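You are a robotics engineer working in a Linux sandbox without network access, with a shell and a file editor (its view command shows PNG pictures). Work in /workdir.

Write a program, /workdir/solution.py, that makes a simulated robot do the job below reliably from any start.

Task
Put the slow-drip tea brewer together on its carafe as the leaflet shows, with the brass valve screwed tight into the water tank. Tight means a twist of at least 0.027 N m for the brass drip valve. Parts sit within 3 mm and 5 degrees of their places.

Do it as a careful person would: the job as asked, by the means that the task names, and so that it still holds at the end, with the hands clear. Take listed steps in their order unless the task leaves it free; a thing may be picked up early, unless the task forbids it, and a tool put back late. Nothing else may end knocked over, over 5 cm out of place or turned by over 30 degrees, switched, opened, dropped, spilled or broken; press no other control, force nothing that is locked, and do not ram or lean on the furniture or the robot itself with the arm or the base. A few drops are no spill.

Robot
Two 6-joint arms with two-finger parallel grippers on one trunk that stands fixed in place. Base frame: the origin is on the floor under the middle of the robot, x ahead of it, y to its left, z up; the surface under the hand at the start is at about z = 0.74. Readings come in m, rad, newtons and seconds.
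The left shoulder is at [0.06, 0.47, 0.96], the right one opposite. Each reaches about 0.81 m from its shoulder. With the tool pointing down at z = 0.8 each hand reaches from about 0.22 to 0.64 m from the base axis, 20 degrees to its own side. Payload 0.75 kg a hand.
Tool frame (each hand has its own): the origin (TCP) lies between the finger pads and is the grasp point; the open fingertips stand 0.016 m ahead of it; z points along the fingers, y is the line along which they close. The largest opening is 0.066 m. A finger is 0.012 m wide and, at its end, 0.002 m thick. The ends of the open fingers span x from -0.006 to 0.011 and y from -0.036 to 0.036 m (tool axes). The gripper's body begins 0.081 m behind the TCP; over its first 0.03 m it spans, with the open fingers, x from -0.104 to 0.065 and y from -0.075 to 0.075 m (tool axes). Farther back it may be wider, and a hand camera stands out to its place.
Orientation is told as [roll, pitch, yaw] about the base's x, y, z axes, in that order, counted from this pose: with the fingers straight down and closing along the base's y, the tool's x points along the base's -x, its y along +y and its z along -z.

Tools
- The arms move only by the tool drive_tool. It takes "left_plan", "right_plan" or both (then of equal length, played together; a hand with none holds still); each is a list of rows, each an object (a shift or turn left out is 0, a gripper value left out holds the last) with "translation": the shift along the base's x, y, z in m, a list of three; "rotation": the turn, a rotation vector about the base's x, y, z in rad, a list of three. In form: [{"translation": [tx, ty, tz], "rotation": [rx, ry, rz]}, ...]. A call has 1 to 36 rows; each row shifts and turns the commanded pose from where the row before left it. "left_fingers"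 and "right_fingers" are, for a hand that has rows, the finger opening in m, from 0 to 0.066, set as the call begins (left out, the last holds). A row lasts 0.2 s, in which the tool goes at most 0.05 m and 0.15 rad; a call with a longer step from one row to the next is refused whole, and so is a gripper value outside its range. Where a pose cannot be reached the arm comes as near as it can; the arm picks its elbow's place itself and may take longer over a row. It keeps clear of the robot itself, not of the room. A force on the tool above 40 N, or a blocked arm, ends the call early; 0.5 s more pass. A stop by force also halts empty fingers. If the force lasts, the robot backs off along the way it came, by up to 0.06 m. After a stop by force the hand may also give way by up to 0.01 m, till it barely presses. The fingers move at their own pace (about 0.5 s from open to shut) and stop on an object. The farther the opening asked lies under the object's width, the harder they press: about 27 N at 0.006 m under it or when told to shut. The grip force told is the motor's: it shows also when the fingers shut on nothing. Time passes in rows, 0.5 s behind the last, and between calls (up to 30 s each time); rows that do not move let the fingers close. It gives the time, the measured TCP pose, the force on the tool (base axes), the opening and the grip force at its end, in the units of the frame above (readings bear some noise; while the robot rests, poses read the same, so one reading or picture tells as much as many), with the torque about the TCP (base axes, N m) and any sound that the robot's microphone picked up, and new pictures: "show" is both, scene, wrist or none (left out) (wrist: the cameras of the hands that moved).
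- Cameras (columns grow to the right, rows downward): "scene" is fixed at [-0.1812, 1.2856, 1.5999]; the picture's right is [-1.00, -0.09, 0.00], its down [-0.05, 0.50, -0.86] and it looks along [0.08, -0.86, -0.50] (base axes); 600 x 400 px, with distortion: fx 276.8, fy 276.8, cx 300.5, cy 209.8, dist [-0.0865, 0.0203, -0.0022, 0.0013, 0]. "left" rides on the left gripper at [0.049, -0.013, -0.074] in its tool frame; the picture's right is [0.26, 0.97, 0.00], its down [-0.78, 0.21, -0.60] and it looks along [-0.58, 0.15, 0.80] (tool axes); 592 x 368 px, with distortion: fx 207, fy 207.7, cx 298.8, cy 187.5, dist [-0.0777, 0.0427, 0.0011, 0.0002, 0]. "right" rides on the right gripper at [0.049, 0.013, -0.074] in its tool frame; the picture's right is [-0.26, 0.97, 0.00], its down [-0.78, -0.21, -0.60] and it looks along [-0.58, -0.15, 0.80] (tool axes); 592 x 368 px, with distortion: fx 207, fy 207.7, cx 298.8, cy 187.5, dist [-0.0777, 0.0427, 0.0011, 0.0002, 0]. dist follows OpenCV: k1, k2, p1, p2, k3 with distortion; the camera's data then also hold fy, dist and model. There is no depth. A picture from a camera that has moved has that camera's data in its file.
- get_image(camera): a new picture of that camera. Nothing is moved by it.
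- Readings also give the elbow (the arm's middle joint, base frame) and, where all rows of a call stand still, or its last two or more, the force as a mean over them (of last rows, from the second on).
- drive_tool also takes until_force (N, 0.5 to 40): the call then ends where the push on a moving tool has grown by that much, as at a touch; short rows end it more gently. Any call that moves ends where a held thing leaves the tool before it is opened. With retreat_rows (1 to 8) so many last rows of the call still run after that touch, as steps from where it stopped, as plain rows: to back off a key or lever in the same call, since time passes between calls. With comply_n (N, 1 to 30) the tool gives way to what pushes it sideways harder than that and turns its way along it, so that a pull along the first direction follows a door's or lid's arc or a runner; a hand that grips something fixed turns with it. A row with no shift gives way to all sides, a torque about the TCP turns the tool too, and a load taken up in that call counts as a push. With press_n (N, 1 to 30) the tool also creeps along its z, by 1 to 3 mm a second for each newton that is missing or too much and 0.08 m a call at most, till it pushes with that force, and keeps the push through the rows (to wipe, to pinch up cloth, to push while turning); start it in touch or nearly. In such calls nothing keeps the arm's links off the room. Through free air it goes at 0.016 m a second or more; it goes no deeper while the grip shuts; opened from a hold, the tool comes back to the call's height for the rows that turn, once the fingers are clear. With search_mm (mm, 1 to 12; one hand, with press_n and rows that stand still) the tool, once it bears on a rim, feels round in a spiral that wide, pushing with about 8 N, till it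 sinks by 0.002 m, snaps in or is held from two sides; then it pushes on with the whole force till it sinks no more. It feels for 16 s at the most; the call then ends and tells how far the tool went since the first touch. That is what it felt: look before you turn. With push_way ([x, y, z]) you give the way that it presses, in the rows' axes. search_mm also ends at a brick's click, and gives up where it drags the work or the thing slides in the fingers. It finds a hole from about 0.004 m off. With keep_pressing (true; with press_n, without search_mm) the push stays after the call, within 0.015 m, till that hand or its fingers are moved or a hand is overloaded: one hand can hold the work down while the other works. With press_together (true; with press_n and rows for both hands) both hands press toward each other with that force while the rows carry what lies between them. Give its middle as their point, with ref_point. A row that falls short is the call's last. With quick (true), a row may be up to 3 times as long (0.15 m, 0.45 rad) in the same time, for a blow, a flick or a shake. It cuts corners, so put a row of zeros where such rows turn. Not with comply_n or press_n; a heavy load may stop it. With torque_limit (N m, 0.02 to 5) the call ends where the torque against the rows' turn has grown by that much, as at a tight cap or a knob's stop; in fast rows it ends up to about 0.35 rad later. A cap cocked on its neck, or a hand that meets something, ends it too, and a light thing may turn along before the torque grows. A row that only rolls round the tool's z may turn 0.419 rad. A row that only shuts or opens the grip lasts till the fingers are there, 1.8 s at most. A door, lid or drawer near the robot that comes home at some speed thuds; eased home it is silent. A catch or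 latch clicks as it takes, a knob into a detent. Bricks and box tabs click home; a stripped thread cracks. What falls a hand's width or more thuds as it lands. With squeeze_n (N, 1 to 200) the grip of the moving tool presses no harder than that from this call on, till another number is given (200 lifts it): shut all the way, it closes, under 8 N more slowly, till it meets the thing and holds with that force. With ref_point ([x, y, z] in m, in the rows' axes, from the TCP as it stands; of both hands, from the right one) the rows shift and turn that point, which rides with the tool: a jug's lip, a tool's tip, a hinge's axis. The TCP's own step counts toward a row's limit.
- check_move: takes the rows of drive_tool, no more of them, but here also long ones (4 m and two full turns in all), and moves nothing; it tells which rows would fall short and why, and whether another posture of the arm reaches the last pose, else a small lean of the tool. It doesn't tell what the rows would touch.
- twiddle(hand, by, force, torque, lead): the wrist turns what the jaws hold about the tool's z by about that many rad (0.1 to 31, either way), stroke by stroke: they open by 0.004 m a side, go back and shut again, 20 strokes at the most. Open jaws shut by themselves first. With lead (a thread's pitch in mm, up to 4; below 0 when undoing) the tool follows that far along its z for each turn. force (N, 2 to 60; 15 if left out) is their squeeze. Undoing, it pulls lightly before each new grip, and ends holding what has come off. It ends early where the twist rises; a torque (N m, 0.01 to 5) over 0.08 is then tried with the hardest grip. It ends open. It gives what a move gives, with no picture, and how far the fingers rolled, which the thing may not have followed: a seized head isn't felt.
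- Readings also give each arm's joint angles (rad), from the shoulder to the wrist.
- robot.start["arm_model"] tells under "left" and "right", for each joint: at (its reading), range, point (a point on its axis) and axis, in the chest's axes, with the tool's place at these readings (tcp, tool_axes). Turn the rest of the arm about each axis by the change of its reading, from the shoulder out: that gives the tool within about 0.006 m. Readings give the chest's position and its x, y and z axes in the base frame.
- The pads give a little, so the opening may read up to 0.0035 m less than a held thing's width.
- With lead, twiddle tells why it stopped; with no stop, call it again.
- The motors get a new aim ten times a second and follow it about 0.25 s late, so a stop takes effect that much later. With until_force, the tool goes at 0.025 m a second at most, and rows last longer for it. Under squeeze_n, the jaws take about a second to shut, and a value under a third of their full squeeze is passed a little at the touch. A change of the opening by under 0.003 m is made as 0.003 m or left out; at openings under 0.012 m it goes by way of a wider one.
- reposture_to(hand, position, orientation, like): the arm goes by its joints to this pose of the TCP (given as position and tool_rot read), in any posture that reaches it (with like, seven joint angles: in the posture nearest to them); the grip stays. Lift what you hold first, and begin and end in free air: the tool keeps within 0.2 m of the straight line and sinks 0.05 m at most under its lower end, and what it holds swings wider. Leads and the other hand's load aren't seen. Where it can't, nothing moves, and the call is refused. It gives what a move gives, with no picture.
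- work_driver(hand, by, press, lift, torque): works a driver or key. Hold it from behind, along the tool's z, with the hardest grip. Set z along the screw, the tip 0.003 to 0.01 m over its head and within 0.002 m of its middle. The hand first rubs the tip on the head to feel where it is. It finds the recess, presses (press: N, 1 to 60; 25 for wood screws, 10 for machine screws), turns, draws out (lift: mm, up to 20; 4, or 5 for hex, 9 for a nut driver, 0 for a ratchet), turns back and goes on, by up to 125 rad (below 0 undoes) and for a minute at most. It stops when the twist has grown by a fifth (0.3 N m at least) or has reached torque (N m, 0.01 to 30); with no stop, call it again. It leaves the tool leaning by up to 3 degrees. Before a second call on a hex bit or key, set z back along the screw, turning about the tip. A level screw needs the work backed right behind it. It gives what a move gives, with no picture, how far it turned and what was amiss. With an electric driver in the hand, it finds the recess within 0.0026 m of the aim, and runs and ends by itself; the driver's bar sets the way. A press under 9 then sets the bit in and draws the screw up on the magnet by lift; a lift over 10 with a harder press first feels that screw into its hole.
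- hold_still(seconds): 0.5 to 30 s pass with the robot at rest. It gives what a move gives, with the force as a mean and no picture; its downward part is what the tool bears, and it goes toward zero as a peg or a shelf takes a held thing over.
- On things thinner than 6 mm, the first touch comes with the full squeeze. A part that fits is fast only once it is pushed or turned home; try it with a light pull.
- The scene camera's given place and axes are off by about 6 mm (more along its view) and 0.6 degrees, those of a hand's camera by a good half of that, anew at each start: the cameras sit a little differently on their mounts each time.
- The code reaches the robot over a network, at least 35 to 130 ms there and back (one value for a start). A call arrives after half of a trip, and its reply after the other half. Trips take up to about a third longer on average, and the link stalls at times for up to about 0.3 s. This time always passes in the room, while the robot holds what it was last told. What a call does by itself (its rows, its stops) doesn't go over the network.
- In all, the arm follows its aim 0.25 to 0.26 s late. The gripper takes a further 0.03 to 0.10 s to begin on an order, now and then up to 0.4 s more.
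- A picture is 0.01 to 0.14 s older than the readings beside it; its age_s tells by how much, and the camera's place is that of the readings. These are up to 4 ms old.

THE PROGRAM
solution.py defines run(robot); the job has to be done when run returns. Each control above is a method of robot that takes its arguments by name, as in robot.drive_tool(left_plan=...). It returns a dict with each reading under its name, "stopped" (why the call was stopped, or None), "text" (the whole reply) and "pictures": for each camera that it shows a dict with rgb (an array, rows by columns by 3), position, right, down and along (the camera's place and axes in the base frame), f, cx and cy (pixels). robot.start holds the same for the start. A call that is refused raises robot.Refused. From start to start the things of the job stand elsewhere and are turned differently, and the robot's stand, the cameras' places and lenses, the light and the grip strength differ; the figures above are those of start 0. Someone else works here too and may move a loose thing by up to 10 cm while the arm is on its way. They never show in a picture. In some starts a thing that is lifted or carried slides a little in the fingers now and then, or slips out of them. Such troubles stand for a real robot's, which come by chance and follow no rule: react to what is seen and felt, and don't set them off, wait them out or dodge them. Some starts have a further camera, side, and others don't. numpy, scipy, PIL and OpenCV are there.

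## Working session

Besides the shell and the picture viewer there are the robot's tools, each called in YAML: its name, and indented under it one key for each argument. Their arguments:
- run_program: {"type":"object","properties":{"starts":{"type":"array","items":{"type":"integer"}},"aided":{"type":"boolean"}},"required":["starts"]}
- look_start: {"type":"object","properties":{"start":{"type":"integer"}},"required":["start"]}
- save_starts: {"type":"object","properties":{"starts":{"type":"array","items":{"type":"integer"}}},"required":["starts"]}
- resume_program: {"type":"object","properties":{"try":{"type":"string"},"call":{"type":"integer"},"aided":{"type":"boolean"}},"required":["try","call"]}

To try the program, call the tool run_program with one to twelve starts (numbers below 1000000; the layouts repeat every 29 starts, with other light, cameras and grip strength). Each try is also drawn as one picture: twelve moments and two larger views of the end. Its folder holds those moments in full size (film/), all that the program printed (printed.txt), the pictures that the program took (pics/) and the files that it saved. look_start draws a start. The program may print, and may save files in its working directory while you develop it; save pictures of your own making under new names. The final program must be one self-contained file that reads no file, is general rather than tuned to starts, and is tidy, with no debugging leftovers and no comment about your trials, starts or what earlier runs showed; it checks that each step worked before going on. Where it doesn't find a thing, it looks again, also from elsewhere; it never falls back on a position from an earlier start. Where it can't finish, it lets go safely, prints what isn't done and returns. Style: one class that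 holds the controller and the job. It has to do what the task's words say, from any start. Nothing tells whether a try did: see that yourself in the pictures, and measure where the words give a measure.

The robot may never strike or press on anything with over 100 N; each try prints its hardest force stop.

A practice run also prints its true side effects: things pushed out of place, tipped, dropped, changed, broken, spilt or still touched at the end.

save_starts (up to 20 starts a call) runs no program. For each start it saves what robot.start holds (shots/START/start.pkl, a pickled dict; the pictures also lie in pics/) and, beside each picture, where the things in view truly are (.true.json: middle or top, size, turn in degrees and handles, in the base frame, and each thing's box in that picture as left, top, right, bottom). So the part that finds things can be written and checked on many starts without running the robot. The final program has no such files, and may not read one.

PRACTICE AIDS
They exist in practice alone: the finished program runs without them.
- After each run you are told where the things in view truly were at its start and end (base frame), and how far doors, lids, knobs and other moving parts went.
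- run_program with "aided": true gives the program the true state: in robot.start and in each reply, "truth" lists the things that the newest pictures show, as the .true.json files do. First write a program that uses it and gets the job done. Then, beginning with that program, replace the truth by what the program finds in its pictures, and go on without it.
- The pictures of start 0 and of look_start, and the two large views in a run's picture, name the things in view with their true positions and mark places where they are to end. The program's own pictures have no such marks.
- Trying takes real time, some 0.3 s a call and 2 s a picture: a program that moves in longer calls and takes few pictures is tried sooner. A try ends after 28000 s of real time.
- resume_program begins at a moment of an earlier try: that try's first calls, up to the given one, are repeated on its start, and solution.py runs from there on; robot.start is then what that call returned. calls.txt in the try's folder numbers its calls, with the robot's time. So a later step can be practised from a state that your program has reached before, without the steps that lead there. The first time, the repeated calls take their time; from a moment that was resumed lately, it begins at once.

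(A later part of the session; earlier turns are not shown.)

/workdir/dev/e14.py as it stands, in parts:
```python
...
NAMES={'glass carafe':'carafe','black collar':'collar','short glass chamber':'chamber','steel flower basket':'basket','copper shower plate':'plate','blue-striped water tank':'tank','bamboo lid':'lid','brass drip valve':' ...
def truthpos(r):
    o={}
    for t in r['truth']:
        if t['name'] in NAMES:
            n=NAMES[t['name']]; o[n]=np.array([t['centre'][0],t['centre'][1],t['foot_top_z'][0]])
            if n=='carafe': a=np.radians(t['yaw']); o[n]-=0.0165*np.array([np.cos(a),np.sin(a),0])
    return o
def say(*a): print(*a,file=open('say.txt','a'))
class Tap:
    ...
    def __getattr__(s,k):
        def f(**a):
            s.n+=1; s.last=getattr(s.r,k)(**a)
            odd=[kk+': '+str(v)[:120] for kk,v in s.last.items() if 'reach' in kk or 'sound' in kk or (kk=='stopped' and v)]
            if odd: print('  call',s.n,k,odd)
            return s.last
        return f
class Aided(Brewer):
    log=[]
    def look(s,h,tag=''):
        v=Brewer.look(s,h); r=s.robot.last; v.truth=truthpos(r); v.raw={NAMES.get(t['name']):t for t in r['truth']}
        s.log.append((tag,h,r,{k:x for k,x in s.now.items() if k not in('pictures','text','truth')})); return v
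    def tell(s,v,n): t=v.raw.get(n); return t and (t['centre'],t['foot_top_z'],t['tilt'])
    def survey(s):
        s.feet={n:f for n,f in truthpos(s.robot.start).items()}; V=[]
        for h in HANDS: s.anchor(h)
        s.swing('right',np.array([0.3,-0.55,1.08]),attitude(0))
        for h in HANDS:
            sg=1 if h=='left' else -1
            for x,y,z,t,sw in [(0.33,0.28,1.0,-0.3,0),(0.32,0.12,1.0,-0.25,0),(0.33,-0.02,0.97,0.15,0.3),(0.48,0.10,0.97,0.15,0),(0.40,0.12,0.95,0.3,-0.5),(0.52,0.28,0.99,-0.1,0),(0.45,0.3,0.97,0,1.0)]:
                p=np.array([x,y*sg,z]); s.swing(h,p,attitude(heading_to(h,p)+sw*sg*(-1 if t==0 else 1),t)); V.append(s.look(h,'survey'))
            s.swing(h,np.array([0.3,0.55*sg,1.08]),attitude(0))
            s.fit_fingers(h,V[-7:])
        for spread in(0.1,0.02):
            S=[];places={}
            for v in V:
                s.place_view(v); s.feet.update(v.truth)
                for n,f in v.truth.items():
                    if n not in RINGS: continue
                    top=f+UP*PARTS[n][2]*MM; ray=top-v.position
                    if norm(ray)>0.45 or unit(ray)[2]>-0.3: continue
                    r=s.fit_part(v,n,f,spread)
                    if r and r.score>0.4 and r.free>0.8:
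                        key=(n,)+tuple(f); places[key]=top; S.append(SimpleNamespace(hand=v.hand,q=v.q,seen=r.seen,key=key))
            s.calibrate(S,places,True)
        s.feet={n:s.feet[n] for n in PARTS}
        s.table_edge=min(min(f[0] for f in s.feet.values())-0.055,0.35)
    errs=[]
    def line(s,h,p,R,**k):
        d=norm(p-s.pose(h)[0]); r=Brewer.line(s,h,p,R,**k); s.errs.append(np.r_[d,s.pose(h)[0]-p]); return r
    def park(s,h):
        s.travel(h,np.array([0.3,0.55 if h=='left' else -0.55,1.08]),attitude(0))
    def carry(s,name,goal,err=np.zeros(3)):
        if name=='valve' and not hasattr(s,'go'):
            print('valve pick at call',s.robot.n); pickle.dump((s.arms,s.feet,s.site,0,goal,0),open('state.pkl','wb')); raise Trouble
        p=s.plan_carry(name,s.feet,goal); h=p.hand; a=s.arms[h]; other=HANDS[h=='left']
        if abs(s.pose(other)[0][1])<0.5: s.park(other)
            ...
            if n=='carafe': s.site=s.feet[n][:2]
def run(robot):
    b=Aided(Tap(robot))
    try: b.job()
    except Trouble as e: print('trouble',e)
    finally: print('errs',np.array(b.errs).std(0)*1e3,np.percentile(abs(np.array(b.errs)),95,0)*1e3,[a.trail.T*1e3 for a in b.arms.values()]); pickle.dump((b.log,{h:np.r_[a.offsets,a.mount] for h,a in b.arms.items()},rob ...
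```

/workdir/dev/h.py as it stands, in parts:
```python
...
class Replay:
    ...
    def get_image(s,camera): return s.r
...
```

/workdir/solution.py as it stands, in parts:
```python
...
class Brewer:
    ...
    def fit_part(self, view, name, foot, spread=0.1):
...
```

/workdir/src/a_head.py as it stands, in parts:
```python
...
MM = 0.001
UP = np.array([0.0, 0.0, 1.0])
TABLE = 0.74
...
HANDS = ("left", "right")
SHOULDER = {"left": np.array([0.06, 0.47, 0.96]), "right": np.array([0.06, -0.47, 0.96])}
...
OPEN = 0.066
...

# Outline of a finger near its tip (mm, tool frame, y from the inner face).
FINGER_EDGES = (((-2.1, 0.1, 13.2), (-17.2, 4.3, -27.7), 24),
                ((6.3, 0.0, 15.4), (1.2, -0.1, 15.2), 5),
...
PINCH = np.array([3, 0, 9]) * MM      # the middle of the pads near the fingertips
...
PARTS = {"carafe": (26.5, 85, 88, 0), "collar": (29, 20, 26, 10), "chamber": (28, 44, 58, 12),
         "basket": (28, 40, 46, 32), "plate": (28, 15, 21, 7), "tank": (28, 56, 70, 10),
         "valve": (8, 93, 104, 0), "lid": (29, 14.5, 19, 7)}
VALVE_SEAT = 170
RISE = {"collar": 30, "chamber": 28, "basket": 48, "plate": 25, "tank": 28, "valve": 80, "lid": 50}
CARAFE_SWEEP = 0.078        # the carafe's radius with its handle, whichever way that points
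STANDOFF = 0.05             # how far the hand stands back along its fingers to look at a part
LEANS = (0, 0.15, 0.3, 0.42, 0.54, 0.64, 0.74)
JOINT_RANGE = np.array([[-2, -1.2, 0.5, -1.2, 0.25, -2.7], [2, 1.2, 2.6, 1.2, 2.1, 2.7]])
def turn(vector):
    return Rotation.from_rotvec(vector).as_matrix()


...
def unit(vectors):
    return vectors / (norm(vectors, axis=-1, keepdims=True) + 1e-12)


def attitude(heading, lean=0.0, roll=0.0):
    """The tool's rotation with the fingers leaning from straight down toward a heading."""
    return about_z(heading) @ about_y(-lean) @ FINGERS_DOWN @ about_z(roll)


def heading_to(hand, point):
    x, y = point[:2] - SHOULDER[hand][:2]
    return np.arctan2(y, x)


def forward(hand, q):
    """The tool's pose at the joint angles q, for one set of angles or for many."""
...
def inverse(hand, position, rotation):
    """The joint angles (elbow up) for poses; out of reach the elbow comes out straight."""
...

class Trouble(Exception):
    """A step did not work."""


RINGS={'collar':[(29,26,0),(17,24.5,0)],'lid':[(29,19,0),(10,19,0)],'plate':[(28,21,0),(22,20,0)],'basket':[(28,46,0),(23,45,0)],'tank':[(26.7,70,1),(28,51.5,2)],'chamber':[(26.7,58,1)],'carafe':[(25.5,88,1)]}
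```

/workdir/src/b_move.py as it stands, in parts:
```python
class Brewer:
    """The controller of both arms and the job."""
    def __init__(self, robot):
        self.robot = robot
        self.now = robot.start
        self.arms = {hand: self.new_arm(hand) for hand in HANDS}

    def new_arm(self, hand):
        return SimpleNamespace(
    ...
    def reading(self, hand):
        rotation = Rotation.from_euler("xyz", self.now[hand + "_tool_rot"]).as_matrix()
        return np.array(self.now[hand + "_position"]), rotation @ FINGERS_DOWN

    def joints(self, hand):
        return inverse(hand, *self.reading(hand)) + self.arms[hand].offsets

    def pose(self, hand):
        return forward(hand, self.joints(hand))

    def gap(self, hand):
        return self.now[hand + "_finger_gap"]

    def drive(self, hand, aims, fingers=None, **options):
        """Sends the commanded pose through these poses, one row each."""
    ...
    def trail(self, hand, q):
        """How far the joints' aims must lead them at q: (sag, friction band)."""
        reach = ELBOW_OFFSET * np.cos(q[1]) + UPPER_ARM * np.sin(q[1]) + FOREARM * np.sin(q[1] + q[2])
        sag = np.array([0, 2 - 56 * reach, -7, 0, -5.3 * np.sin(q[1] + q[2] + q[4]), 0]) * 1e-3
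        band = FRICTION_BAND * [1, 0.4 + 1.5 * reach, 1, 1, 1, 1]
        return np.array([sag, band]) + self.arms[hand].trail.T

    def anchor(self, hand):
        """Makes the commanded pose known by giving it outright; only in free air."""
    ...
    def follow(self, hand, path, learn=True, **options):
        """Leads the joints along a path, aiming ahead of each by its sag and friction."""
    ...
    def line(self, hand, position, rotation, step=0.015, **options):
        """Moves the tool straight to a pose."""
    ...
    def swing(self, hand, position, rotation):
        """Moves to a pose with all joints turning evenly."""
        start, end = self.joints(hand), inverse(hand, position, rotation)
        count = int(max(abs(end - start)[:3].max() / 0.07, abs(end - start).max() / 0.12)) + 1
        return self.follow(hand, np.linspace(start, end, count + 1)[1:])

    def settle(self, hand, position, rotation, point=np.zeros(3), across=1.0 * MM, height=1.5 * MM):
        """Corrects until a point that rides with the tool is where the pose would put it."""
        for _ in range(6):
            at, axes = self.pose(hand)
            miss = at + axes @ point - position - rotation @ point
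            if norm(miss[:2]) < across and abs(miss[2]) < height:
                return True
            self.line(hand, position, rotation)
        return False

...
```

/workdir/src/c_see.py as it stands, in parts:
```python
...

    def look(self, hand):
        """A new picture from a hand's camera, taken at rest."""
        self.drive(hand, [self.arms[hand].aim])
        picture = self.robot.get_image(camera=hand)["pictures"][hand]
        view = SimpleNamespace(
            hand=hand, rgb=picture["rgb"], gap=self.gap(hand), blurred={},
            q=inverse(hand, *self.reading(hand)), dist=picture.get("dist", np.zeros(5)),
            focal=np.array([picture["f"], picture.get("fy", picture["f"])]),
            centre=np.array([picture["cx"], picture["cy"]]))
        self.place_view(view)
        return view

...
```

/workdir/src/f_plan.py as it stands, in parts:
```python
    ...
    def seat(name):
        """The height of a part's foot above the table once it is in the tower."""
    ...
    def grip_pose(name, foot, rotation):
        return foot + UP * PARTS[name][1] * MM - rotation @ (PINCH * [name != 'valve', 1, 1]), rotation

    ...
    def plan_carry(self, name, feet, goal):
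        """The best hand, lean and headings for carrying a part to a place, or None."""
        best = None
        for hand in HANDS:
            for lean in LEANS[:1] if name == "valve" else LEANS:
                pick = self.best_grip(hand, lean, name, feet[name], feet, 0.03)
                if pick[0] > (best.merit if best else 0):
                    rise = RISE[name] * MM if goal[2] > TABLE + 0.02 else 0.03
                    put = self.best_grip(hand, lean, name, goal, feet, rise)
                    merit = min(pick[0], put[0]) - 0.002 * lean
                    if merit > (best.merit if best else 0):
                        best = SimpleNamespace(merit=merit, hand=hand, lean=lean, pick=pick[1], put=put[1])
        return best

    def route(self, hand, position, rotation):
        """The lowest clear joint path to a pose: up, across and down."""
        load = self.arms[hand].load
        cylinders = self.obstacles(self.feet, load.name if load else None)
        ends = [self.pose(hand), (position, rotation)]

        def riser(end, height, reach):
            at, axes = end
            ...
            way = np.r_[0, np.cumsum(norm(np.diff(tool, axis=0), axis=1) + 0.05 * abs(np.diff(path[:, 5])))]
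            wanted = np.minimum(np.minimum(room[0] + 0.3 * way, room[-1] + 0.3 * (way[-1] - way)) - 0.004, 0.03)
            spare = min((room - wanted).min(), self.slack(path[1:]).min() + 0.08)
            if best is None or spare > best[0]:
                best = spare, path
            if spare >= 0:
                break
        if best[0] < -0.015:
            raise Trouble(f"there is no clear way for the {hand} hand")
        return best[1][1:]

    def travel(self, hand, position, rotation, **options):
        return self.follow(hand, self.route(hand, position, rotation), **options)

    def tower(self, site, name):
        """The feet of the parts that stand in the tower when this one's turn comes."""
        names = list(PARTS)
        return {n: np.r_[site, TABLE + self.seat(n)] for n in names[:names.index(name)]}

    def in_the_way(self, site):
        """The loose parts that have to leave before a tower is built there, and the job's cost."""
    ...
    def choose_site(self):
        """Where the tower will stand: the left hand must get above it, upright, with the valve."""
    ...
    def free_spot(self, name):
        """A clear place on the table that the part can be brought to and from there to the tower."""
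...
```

```bash
cd /workdir && python - <<'E'
s=open('src/a_head.py').read()
s=s.replace('''RISE = {"collar": 30, "chamber": 28, "basket": 48, "plate": 25, "tank": 28, "valve": 80, "lid": 50}
''','''# How far above its seat a part clears the tower, and where it first could touch it (mm).
RISE = {"collar": 28, "chamber": 30, "basket": 48, "plate": 25, "tank": 28, "valve": 78, "lid": 58}
ENTRY = {"collar": 10, "chamber": 12, "basket": 32, "plate": 7, "tank": 10, "valve": 8, "lid": 45}
''').replace("VALVE_SEAT = 170","VALVE_SEAT = 174.5          # the valve's foot where its thread takes hold (mm)")
s=s.replace('''class Trouble(Exception):
    """A step did not work."""
''','''class Mishap(Exception):
    """A step went wrong, and another try may put it right."""


class Trouble(Exception):
    """The job cannot go on."""
''')
open('src/a_head.py','w').write(s)
s=open('src/b_move.py').read()
old=s[s.index("    def settle(self"):]
s=s.replace(old,'''    def settle(self, hand, position, rotation, point=np.zeros(3), across=0.9 * MM, height=2.5 * MM):
        """Corrects until a point that rides with the tool is where the pose would put it."""
        for _ in range(5):
            at, axes = self.pose(hand)
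            miss = at + axes @ point - position - rotation @ point
            if norm(miss[:2]) < across and abs(miss[2]) < height:
                return
            self.line(hand, position + UP * miss[2] * (abs(miss[2]) < height), rotation)

    def fingers(self, hand, opening):
        self.drive(hand, [self.arms[hand].aim] * 3, fingers=opening)
        return self.gap(hand)

    def bear(self, hand, force):
        """Makes the soft arm press straight down with about this force, or not at all."""
        arm, q = self.arms[hand], inverse(hand, *self.reading(hand))
        sag, band = self.trail(hand, q)
        levers = (forward(hand, q)[0][2] - forward(hand, q + 1e-4 * np.eye(6))[0][:, 2]) / 1e-4
        aim = q + sag
        aim[1:3] += force * levers[1:3] / STIFFNESS + [band[1] * (force > 0), 0]
        arm.way = np.zeros(6)
        self.drive(hand, zip(*forward(hand, np.linspace(inverse(hand, *arm.aim), aim, 3)[1:])))

    def roll(self, hand, angle, step, **options):
        """Turns the last joint alone to this angle."""
        start = inverse(hand, *self.arms[hand].aim)
        path = np.linspace(start, np.r_[start[:5], angle], int(abs(angle - start[5]) / step) + 2)
        return self.drive(hand, zip(*forward(hand, path[1:])), **options)
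''')
open('src/b_move.py','w').write(s)
s=open('src/a_head.py').read()
s=s.replace("\n# Outline of a finger","STIFFNESS = np.array([200, 280])                            # of shoulder and elbow, N m / rad\n\n# Outline of a finger")
open('src/a_head.py','w').write(s)
s=open('src/f_plan.py').read()
s=s.replace('''    def travel(self, hand, position, rotation, **options):
        return self.follow(hand, self.route(hand, position, rotation), **options)
''','''    def travel(self, hand, position, rotation):
        if not self.arms[hand].anchored:
            self.anchor(hand)
        if not self.follow(hand, self.route(hand, position, rotation)):
            raise Mishap(f"the {hand} hand was stopped on its way: {self.now['stopped']}")
''').replace('''            raise Trouble(f"there is no clear way''','''            raise Mishap(f"there is no clear way''')
old=s[s.index("        best = None\n        for spot in [spots[i]"):]
s=s.replace(old,'''        best = None
        for spot in [spots[i] for i in np.argsort(price) if room[i] > 0.09][:80]:
            foot = np.r_[spot, TABLE]
            onward = self.plan_carry(name, {**self.feet, **self.tower(self.site, name), name: foot},
                                     np.r_[self.site, TABLE + self.seat(name)])
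            there = onward and self.plan_carry(name, self.feet, foot)
            if there:
                merit = onward.merit + min(there.merit, 0.045)
                if best is None or merit > best[0] + 0.002:
                    best = merit, foot
                if merit > 0.085:
                    break
        if best:
            return best[1]
        for i in np.argsort(norm(spots - self.site, axis=1) - np.minimum(room, 0.13)):
            if room[i] > 0.09 and self.plan_carry(name, self.feet, np.r_[spots[i], TABLE]):
                return np.r_[spots[i], TABLE]
        raise Mishap(f"there is no free place for the {name}")
''')
open('src/f_plan.py','w').write(s)
E
cat > src/g_job.py <<'E'

    # ------------------------------------------------------------------ handling

    def park(self, hand):
        """Takes a hand to its own side, out of the other's way."""
        place = np.array([0.3, np.copysign(0.55, SHOULDER[hand][1]), 1.08])
        if norm(self.pose(hand)[0] - place) > 0.05:
            self.travel(hand, place, attitude(0))

    def back_off(self, hand):
        """Draws the open hand back along its fingers."""
        at, rotation = self.pose(hand)
        self.line(hand, at - STANDOFF * rotation[:, 2], rotation, step=0.01)

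    def holds(self, hand, name):
        return -0.006 < self.gap(hand) - 2 * PARTS[name][0] * MM < 0.004

    def pick(self, hand, name, rotation):
        """Takes a part, looking at it twice on the way in, and lifts it."""
        back = -STANDOFF * rotation[:, 2]
        self.travel(hand, self.grip_pose(name, self.feet[name], rotation)[0] + back, rotation)
        for way in (0.5, 0):
            fit = self.locate(self.look(hand, "pick " + name), name)
            if fit is None:
                raise self.lost(name, "is not where it was")
            moved, self.feet[name] = norm(fit.foot - self.feet[name]), fit.foot
            if moved > 0.02:
                raise Mishap(f"the {name} has been moved")
            at = self.grip_pose(name, fit.foot, rotation)[0]
            self.line(hand, at + way * back, rotation, step=0.01)
        self.settle(hand, at, rotation, PINCH, across=1.5 * MM)
        self.fingers(hand, 0)
        if not self.holds(hand, name):
            raise self.lost(name, "was not between the fingers")
        at, axes = self.pose(hand)
        self.arms[hand].load = SimpleNamespace(name=name, foot=(fit.foot - at) @ axes, axis=UP @ axes)
        self.look(hand, "shut " + name)
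        rise = RISE[name] * MM if fit.foot[2] > TABLE + 0.03 else 0.03
        if not self.line(hand, at + UP * rise, rotation, step=0.01):
            raise Mishap(f"the {name} did not come up")

    def rest_pose(self, hand, foot, rotation):
        """The tool's pose, near this rotation, that stands the held part upright on a place."""
        load = self.arms[hand].load
        rotation = turn(np.cross(rotation @ load.axis, UP)) @ rotation
        return foot - rotation @ load.foot, rotation

    def put(self, hand, goal, rotation):
        """Sets the held part down on the table or on the tower, and lets go once it is seated."""
        load = self.arms[hand].load
        name, on_tower = load.name, goal[2] > TABLE + 0.03
        rise, entry = (RISE[name] * MM, ENTRY[name] * MM) if on_tower else (0.03, 0)
        for _ in range(3):
            at, axes = self.rest_pose(hand, goal + UP * rise, rotation)
            self.travel(hand, at + (self.peep(hand, at, axes) if on_tower else 0), axes)
            view = self.look(hand, "aside " + name)
            self.check_load(view)
            if on_tower:
                goal = np.r_[self.locate_tower(view), 1] @ [[1, 0, 0], [0, 1, 0], [0, 0, 1], [0, 0, 0]] + UP * (self.seat(name) - self.seat(self.top()))
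            for _ in range(3):
                before = load.foot
                for height in sorted({rise, entry + 0.008}, reverse=True):
                    self.line(hand, *self.rest_pose(hand, goal + UP * height, rotation), step=0.01)
                self.check_load(self.look(hand, "near " + name))
                if norm(load.foot - before) < 0.003:
                    break
            self.settle(hand, *self.rest_pose(hand, goal + UP * (entry + 0.005), rotation), load.foot)
            at, axes = self.rest_pose(hand, goal, rotation)
            self.line(hand, at - UP * 0.003, axes, step=0.004, learn=False)
            if not self.holds(hand, name):
                raise Mishap(f"the {name} left the fingers")
            if self.pose(hand)[0][2] - at[2] < 0.0035:
                break
            self.line(hand, self.pose(hand)[0] + UP * 0.015, axes)
        else:
            raise Mishap(f"the {name} does not go down to its place")
        self.look(hand, "down " + name)
        self.fingers(hand, OPEN)
        self.arms[hand].load, self.feet[name] = None, goal
        self.back_off(hand)
        fit = self.locate(self.look(hand, "back " + name), name)
        if fit is None:
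            raise self.lost(name, "is not where it was set down")
        self.feet[name] = fit.foot
        if on_tower and (norm(fit.foot[:2] - goal[:2]) > 0.005 or fit.foot[2] - goal[2] > 0.004 or fit.axis[2] < 0.997):
            raise Mishap(f"the {name} is not seated")

    def peep(self, hand, position, rotation):
        """The sidestep from above the tower that shows most of its top past the held part."""
        load, ahead = self.arms[hand].load, unit(np.cross(rotation[:, 1], UP))
        ahead *= -np.sign(ahead @ rotation[:, 0])
        return ahead * 0.035 * max(0, 1 - np.arccos(-rotation[2, 2]) / 0.5) * (load.name != "valve")

    def carry(self, name, goal):
        """Brings a part to a place, or to a free place on the way if no one grip serves both."""
        plan = self.plan_carry(name, self.feet, goal)
        direct = plan is not None
        if not direct:
            goal = self.free_spot(name)
            plan = self.plan_carry(name, self.feet, goal)
        self.park(HANDS[plan.hand == "left"])
        self.pick(plan.hand, name, plan.pick)
        self.put(plan.hand, goal, plan.put)
        return direct

    def screw(self, hand):
        """Turns the valve in, pressing down so that the tank does not turn along."""
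        turned = 0
        for force in (5, 5, 5, 10, 14, 17, 17):
            rotation = attitude(heading_to(hand, self.feet["valve"]), roll=-STROKE)
            self.swing(hand, self.grip_pose("valve", self.feet["valve"], rotation)[0] + UP * 0.012, rotation)
            fit = self.locate(self.look(hand, "knob"), "valve")
            if fit is None:
                raise self.lost("valve", "is not in the tank")
            self.feet["valve"] = fit.foot
            at = self.grip_pose("valve", fit.foot, rotation)[0]
            self.line(hand, at, rotation)
            self.settle(hand, at, rotation, PINCH * UP, across=0.8 * MM)
            self.fingers(hand, 0)
            if not self.holds(hand, "valve"):
                raise Mishap("the valve's knob was not between the fingers")
            self.bear(hand, force)
            start = self.joints(hand)[5]
            free = self.roll(hand, STROKE if force < 12 else -0.5, 0.14 if force < 8 else 0.07, torque_limit=TWIST)
            turned += self.joints(hand)[5] - start
            self.look(hand, "turned %d %.1f %s" % (force, turned, free))
            self.bear(hand, 0)
            self.fingers(hand, OPEN)
            if not self.arms[hand].anchored:
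                self.anchor(hand)
            if not free and force > 12:
                return self.back_off(hand)
        raise Trouble("the valve does not come tight")

    def lost(self, name, what):
        self.missing.add(name)
        return Mishap(f"the {name} {what}")

    def recover(self):
        """Frees both hands after a mishap: a held part goes down on the table."""
        for hand, arm in self.arms.items():
            if arm.load and self.holds(hand, arm.load.name):
                raise Trouble("still holding")
            if arm.load:
                at, axes = self.pose(hand)
                self.feet[arm.load.name] = np.r_[(at + axes @ arm.load.foot)[:2], TABLE]
                self.missing.add(arm.load.name)
                arm.load = None
            if self.gap(hand) < OPEN - 0.003:
                self.fingers(hand, OPEN)
                self.back_off(hand)

    # ------------------------------------------------------------------ the job

    def top(self):
        return [name for name in self.built if name != "valve"][-1]

    def advance(self, name):
        """One step toward having this part in the tower; says whether it now is."""
        if self.missing:
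            return self.search(self.missing.pop())
        if name == "carafe":
            for blocker in self.in_the_way(self.site)[0]:
                return self.carry(blocker, self.free_spot(blocker)) and False
            if norm(self.feet[name][:2] - self.site) < 0.001:
                return True
        done = self.carry(name, np.r_[self.site, TABLE + self.seat(name)])
        if done and name == "carafe":
            self.site = self.feet[name][:2]
        if done and name == "valve":
            self.screw("left")
        return done

    def work(self):
        self.survey()
        self.site = self.choose_site()
        for name in PARTS:
            for _ in range(12):
                try:
                    if self.advance(name):
                        break
                except Mishap as mishap:
                    print(mishap)
                    self.recover()
            else:
                raise Trouble(f"the {name} could not be put in its place")
            self.built.append(name)
        for hand in HANDS:
            self.park(hand)
E
python - <<'E'
s=open('/workdir/src/a_head.py').read()
s=s.replace("LEANS = (","STROKE = 2.5                # the wrist turns the valve from minus this angle to plus it\nTWIST = 0.065               # N m; well over what counts as tight\nLEANS = (")
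open('/workdir/src/a_head.py','w').write(s)
s=open('/workdir/src/b_move.py').read()
s=s.replace("        self.arms = {hand: self.new_arm(hand) for hand in HANDS}\n","        self.arms = {hand: self.new_arm(hand) for hand in HANDS}\n        self.feet, self.missing, self.built = {}, set(), []\n")
open('/workdir/src/b_move.py','w').write(s)
s=open('/workdir/src/g_job.py').read()
s=s.replace("np.r_[self.locate_tower(view), 1] @ [[1, 0, 0], [0, 1, 0], [0, 0, 1], [0, 0, 0]] +","self.locate_tower(view) +")
open('/workdir/src/g_job.py','w').write(s)
s=open('/workdir/src/c_see.py').read()
s=s.replace("def look(self, hand):","def look(self, hand, tag=None):")
open('/workdir/src/c_see.py','w').write(s)
e=open('/workdir/dev/e14.py').read()
head=e[:e.index("class Aided")].replace("'sound' in kk","'heard' in kk").replace("str(v)[:120]","str(v)[8:70] if kk=='stopped' else kk+' '+str(v)").replace("kk+': '+","")
sv=e[e.index("    def survey(s):"):e.index("    errs=[]")].replace("s.feet={n:s.feet[n] for n in PARTS}","s.feet={n:s.feet[n] for n in PARTS}").replace("s.look(h,'survey')","s.look(h,'survey')")
open('/workdir/dev/e17.py','w').write(head+'''class Aided(Brewer):
    def __init__(s,r): Brewer.__init__(s,r); s.log=[]; s.raw={}
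    def look(s,h,tag=''):
        v=Brewer.look(s,h); r=s.robot.last; v.truth=truthpos(r); v.raw={NAMES.get(t['name']):t for t in r['truth']}; s.raw.update(v.raw); l=s.arms[h].load
        s.log.append((tag,h,r,{k:x for k,x in s.now.items() if k not in('pictures','text','truth')},dict(call=s.robot.n,feet=dict(s.feet),built=list(s.built),load=l and SimpleNamespace(**vars(l)))))
        n=tag.split()[-1]; n=n if n in PARTS else 'valve'
        if tag!='survey': say(s.robot.n,tag,h,round(np.arccos(-v.tool[1][2,2]),2),s.gap(h),*[(m,t['centre'],t['foot_top_z'][0],t['tilt'],t['yaw']) for m,t in v.raw.items() if m==n or (s.built and m==s.top() and tag[:4] not in('pick','shut'))])
        return v
    def true(s,v,n):
        t=v.raw.get(n)
        if t: return SimpleNamespace(foot=np.r_[v.truth[n][:2],t['centre'][2]-PARTS[n][2]*MM/2],axis=np.array([0,0,np.cos(np.radians(t['tilt']))]),tilt=t['tilt'])
    def locate(s,v,n):
        f=s.true(v,n)
        if f and f.tilt>15: print('TIPPED',n,v.raw[n]); raise Trouble
        if f and norm(f.foot-s.feet[n])<0.03:
            r=n in RINGS and s.fit_part(v,n,f.foot,0.04)
            if r and norm(r.foot-f.foot)<0.008 and not s.log[-1][0].startswith('back'): f.foot[:2]=r.foot[:2]
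            return f
    def check_load(s,v):
        l=s.arms[v.hand].load; P,Q=v.tool; f=s.true(v,l.name)
        if not s.holds(v.hand,l.name): raise Mishap('left the fingers')
        new=(f.foot-P)@Q
        if f.tilt>2 or abs(new-l.foot).max()>0.007: print('  slid',s.robot.n,l.name,s.log[-1][0],(new-l.foot)*1e3,'tilt',f.tilt)
        l.foot=new
    def locate_tower(s,v): return s.true(v,s.top()).foot
    def search(s,n):
        for h in HANDS:
            if s.pose(h)[0][2]<0.95: s.travel(h,s.pose(h)[0]*[1,1,0]+[0,0,0.95],attitude(heading_to(h,s.pose(h)[0]),max(0,norm(s.pose(h)[0][:2]-SHOULDER[h][:2])-0.52)*5)); s.look(h,'search '+n)
        r=s.robot.get_image(camera='scene'); T=truthpos(r); t=[t for t in r['truth'] if NAMES.get(t['name'])==n]; print('  search',n,s.feet[n]*1e3,t and (t[0]['centre'],t[0]['tilt']))
        if n in T: s.feet[n]=T[n]
        if t and t[0]['tilt']>15: raise Trouble('tipped')
'''+sv+'''def run(robot):
    b=Aided(Tap(robot))
    try: b.work(); print('DONE',[(np.array(b.raw[n]['centre'][:2])-b.feet['carafe'][:2])*1e3 for n in list(PARTS)[1:]])
    except Trouble as e: print('trouble',e,b.built)
    finally: pickle.dump((b.log,{h:np.r_[a.offsets,a.mount] for h,a in b.arms.items()},robot.start),open('log.pkl','wb'))
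''')
E
cat src/[a-y]_*.py dev/e17.py > solution.py; python -c "import solution"
```

```text
(no output)
```

run_program:
  starts: [5]
  aided: true

```text
start 5: the program ran to its end; ended at 473 s after 351 calls; force stops 0; side effects: none; picture: runs/033_start5/film.png
truly, at the start (base frame, m): glass carafe middle [0.313, 0.006, 0.784], turned 69.0 degrees; black collar middle [0.415, 0.243, 0.753], turned 7.0 degrees; short glass chamber middle [0.487, 0.039, 0.769], turned 169.0 degrees; steel flower basket middle [0.594, 0.312, 0.763], turned -119.0 degrees; copper shower plate middle [0.442, -0.182, 0.75], turned -1.0 degrees; blue-striped water tank middle [0.581, -0.107, 0.775], turned 93.0 degrees; bamboo lid middle [0.418, 0.143, 0.749], turned 160.0 degrees; brass drip valve middle [0.29, 0.313, 0.803], turned -53.0 degrees; bamboo valve holder middle [0.29, 0.313, 0.751], turned -53.0 degrees
truly, at the end (base frame, m): glass carafe middle [0.307, 0.065, 0.784], turned 68.0 degrees; black collar middle [0.302, 0.051, 0.831], turned -8.0 degrees; short glass chamber middle [0.302, 0.051, 0.861], turned 148.0 degrees; steel flower basket middle [0.303, 0.051, 0.881], turned -170.0 degrees; copper shower plate middle [0.304, 0.051, 0.907], turned 52.0 degrees; blue-striped water tank middle [0.304, 0.051, 0.943], turned 80.0 degrees; bamboo lid middle [0.304, 0.051, 0.98], turned 111.0 degrees; brass drip valve middle [0.304, 0.051, 0.963], turned -121.0 degrees; bamboo valve holder middle [0.289, 0.313, 0.751], turned -53.0 degrees
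  call 59 drive_tool ['in row 8 (left hand): the held thing left the tool; the comman']
the left hand was stopped on its way: stopped in row 8 (left hand): the held thing left the tool; the commanded pose is now the measured one
  search carafe [301.9  49.3 740. ] ([0.303, 0.031, 0.784], 0)
  call 290 drive_tool ['in row 25 (left hand): the torque grew by the amount asked; th']
  call 304 drive_tool ['in row 4 (left hand): the torque grew by the amount asked; the']
  call 316 drive_tool ['in row 4 (left hand): the torque grew by the amount asked; the']
DONE [array([0.9, 1.4]), array([0.9, 1.4]), array([1.9, 1.4]), array([2.9, 1.4]), array([2.9, 1.4]), array([2.9, 1.4]), array([2.9, 1.4])]
```

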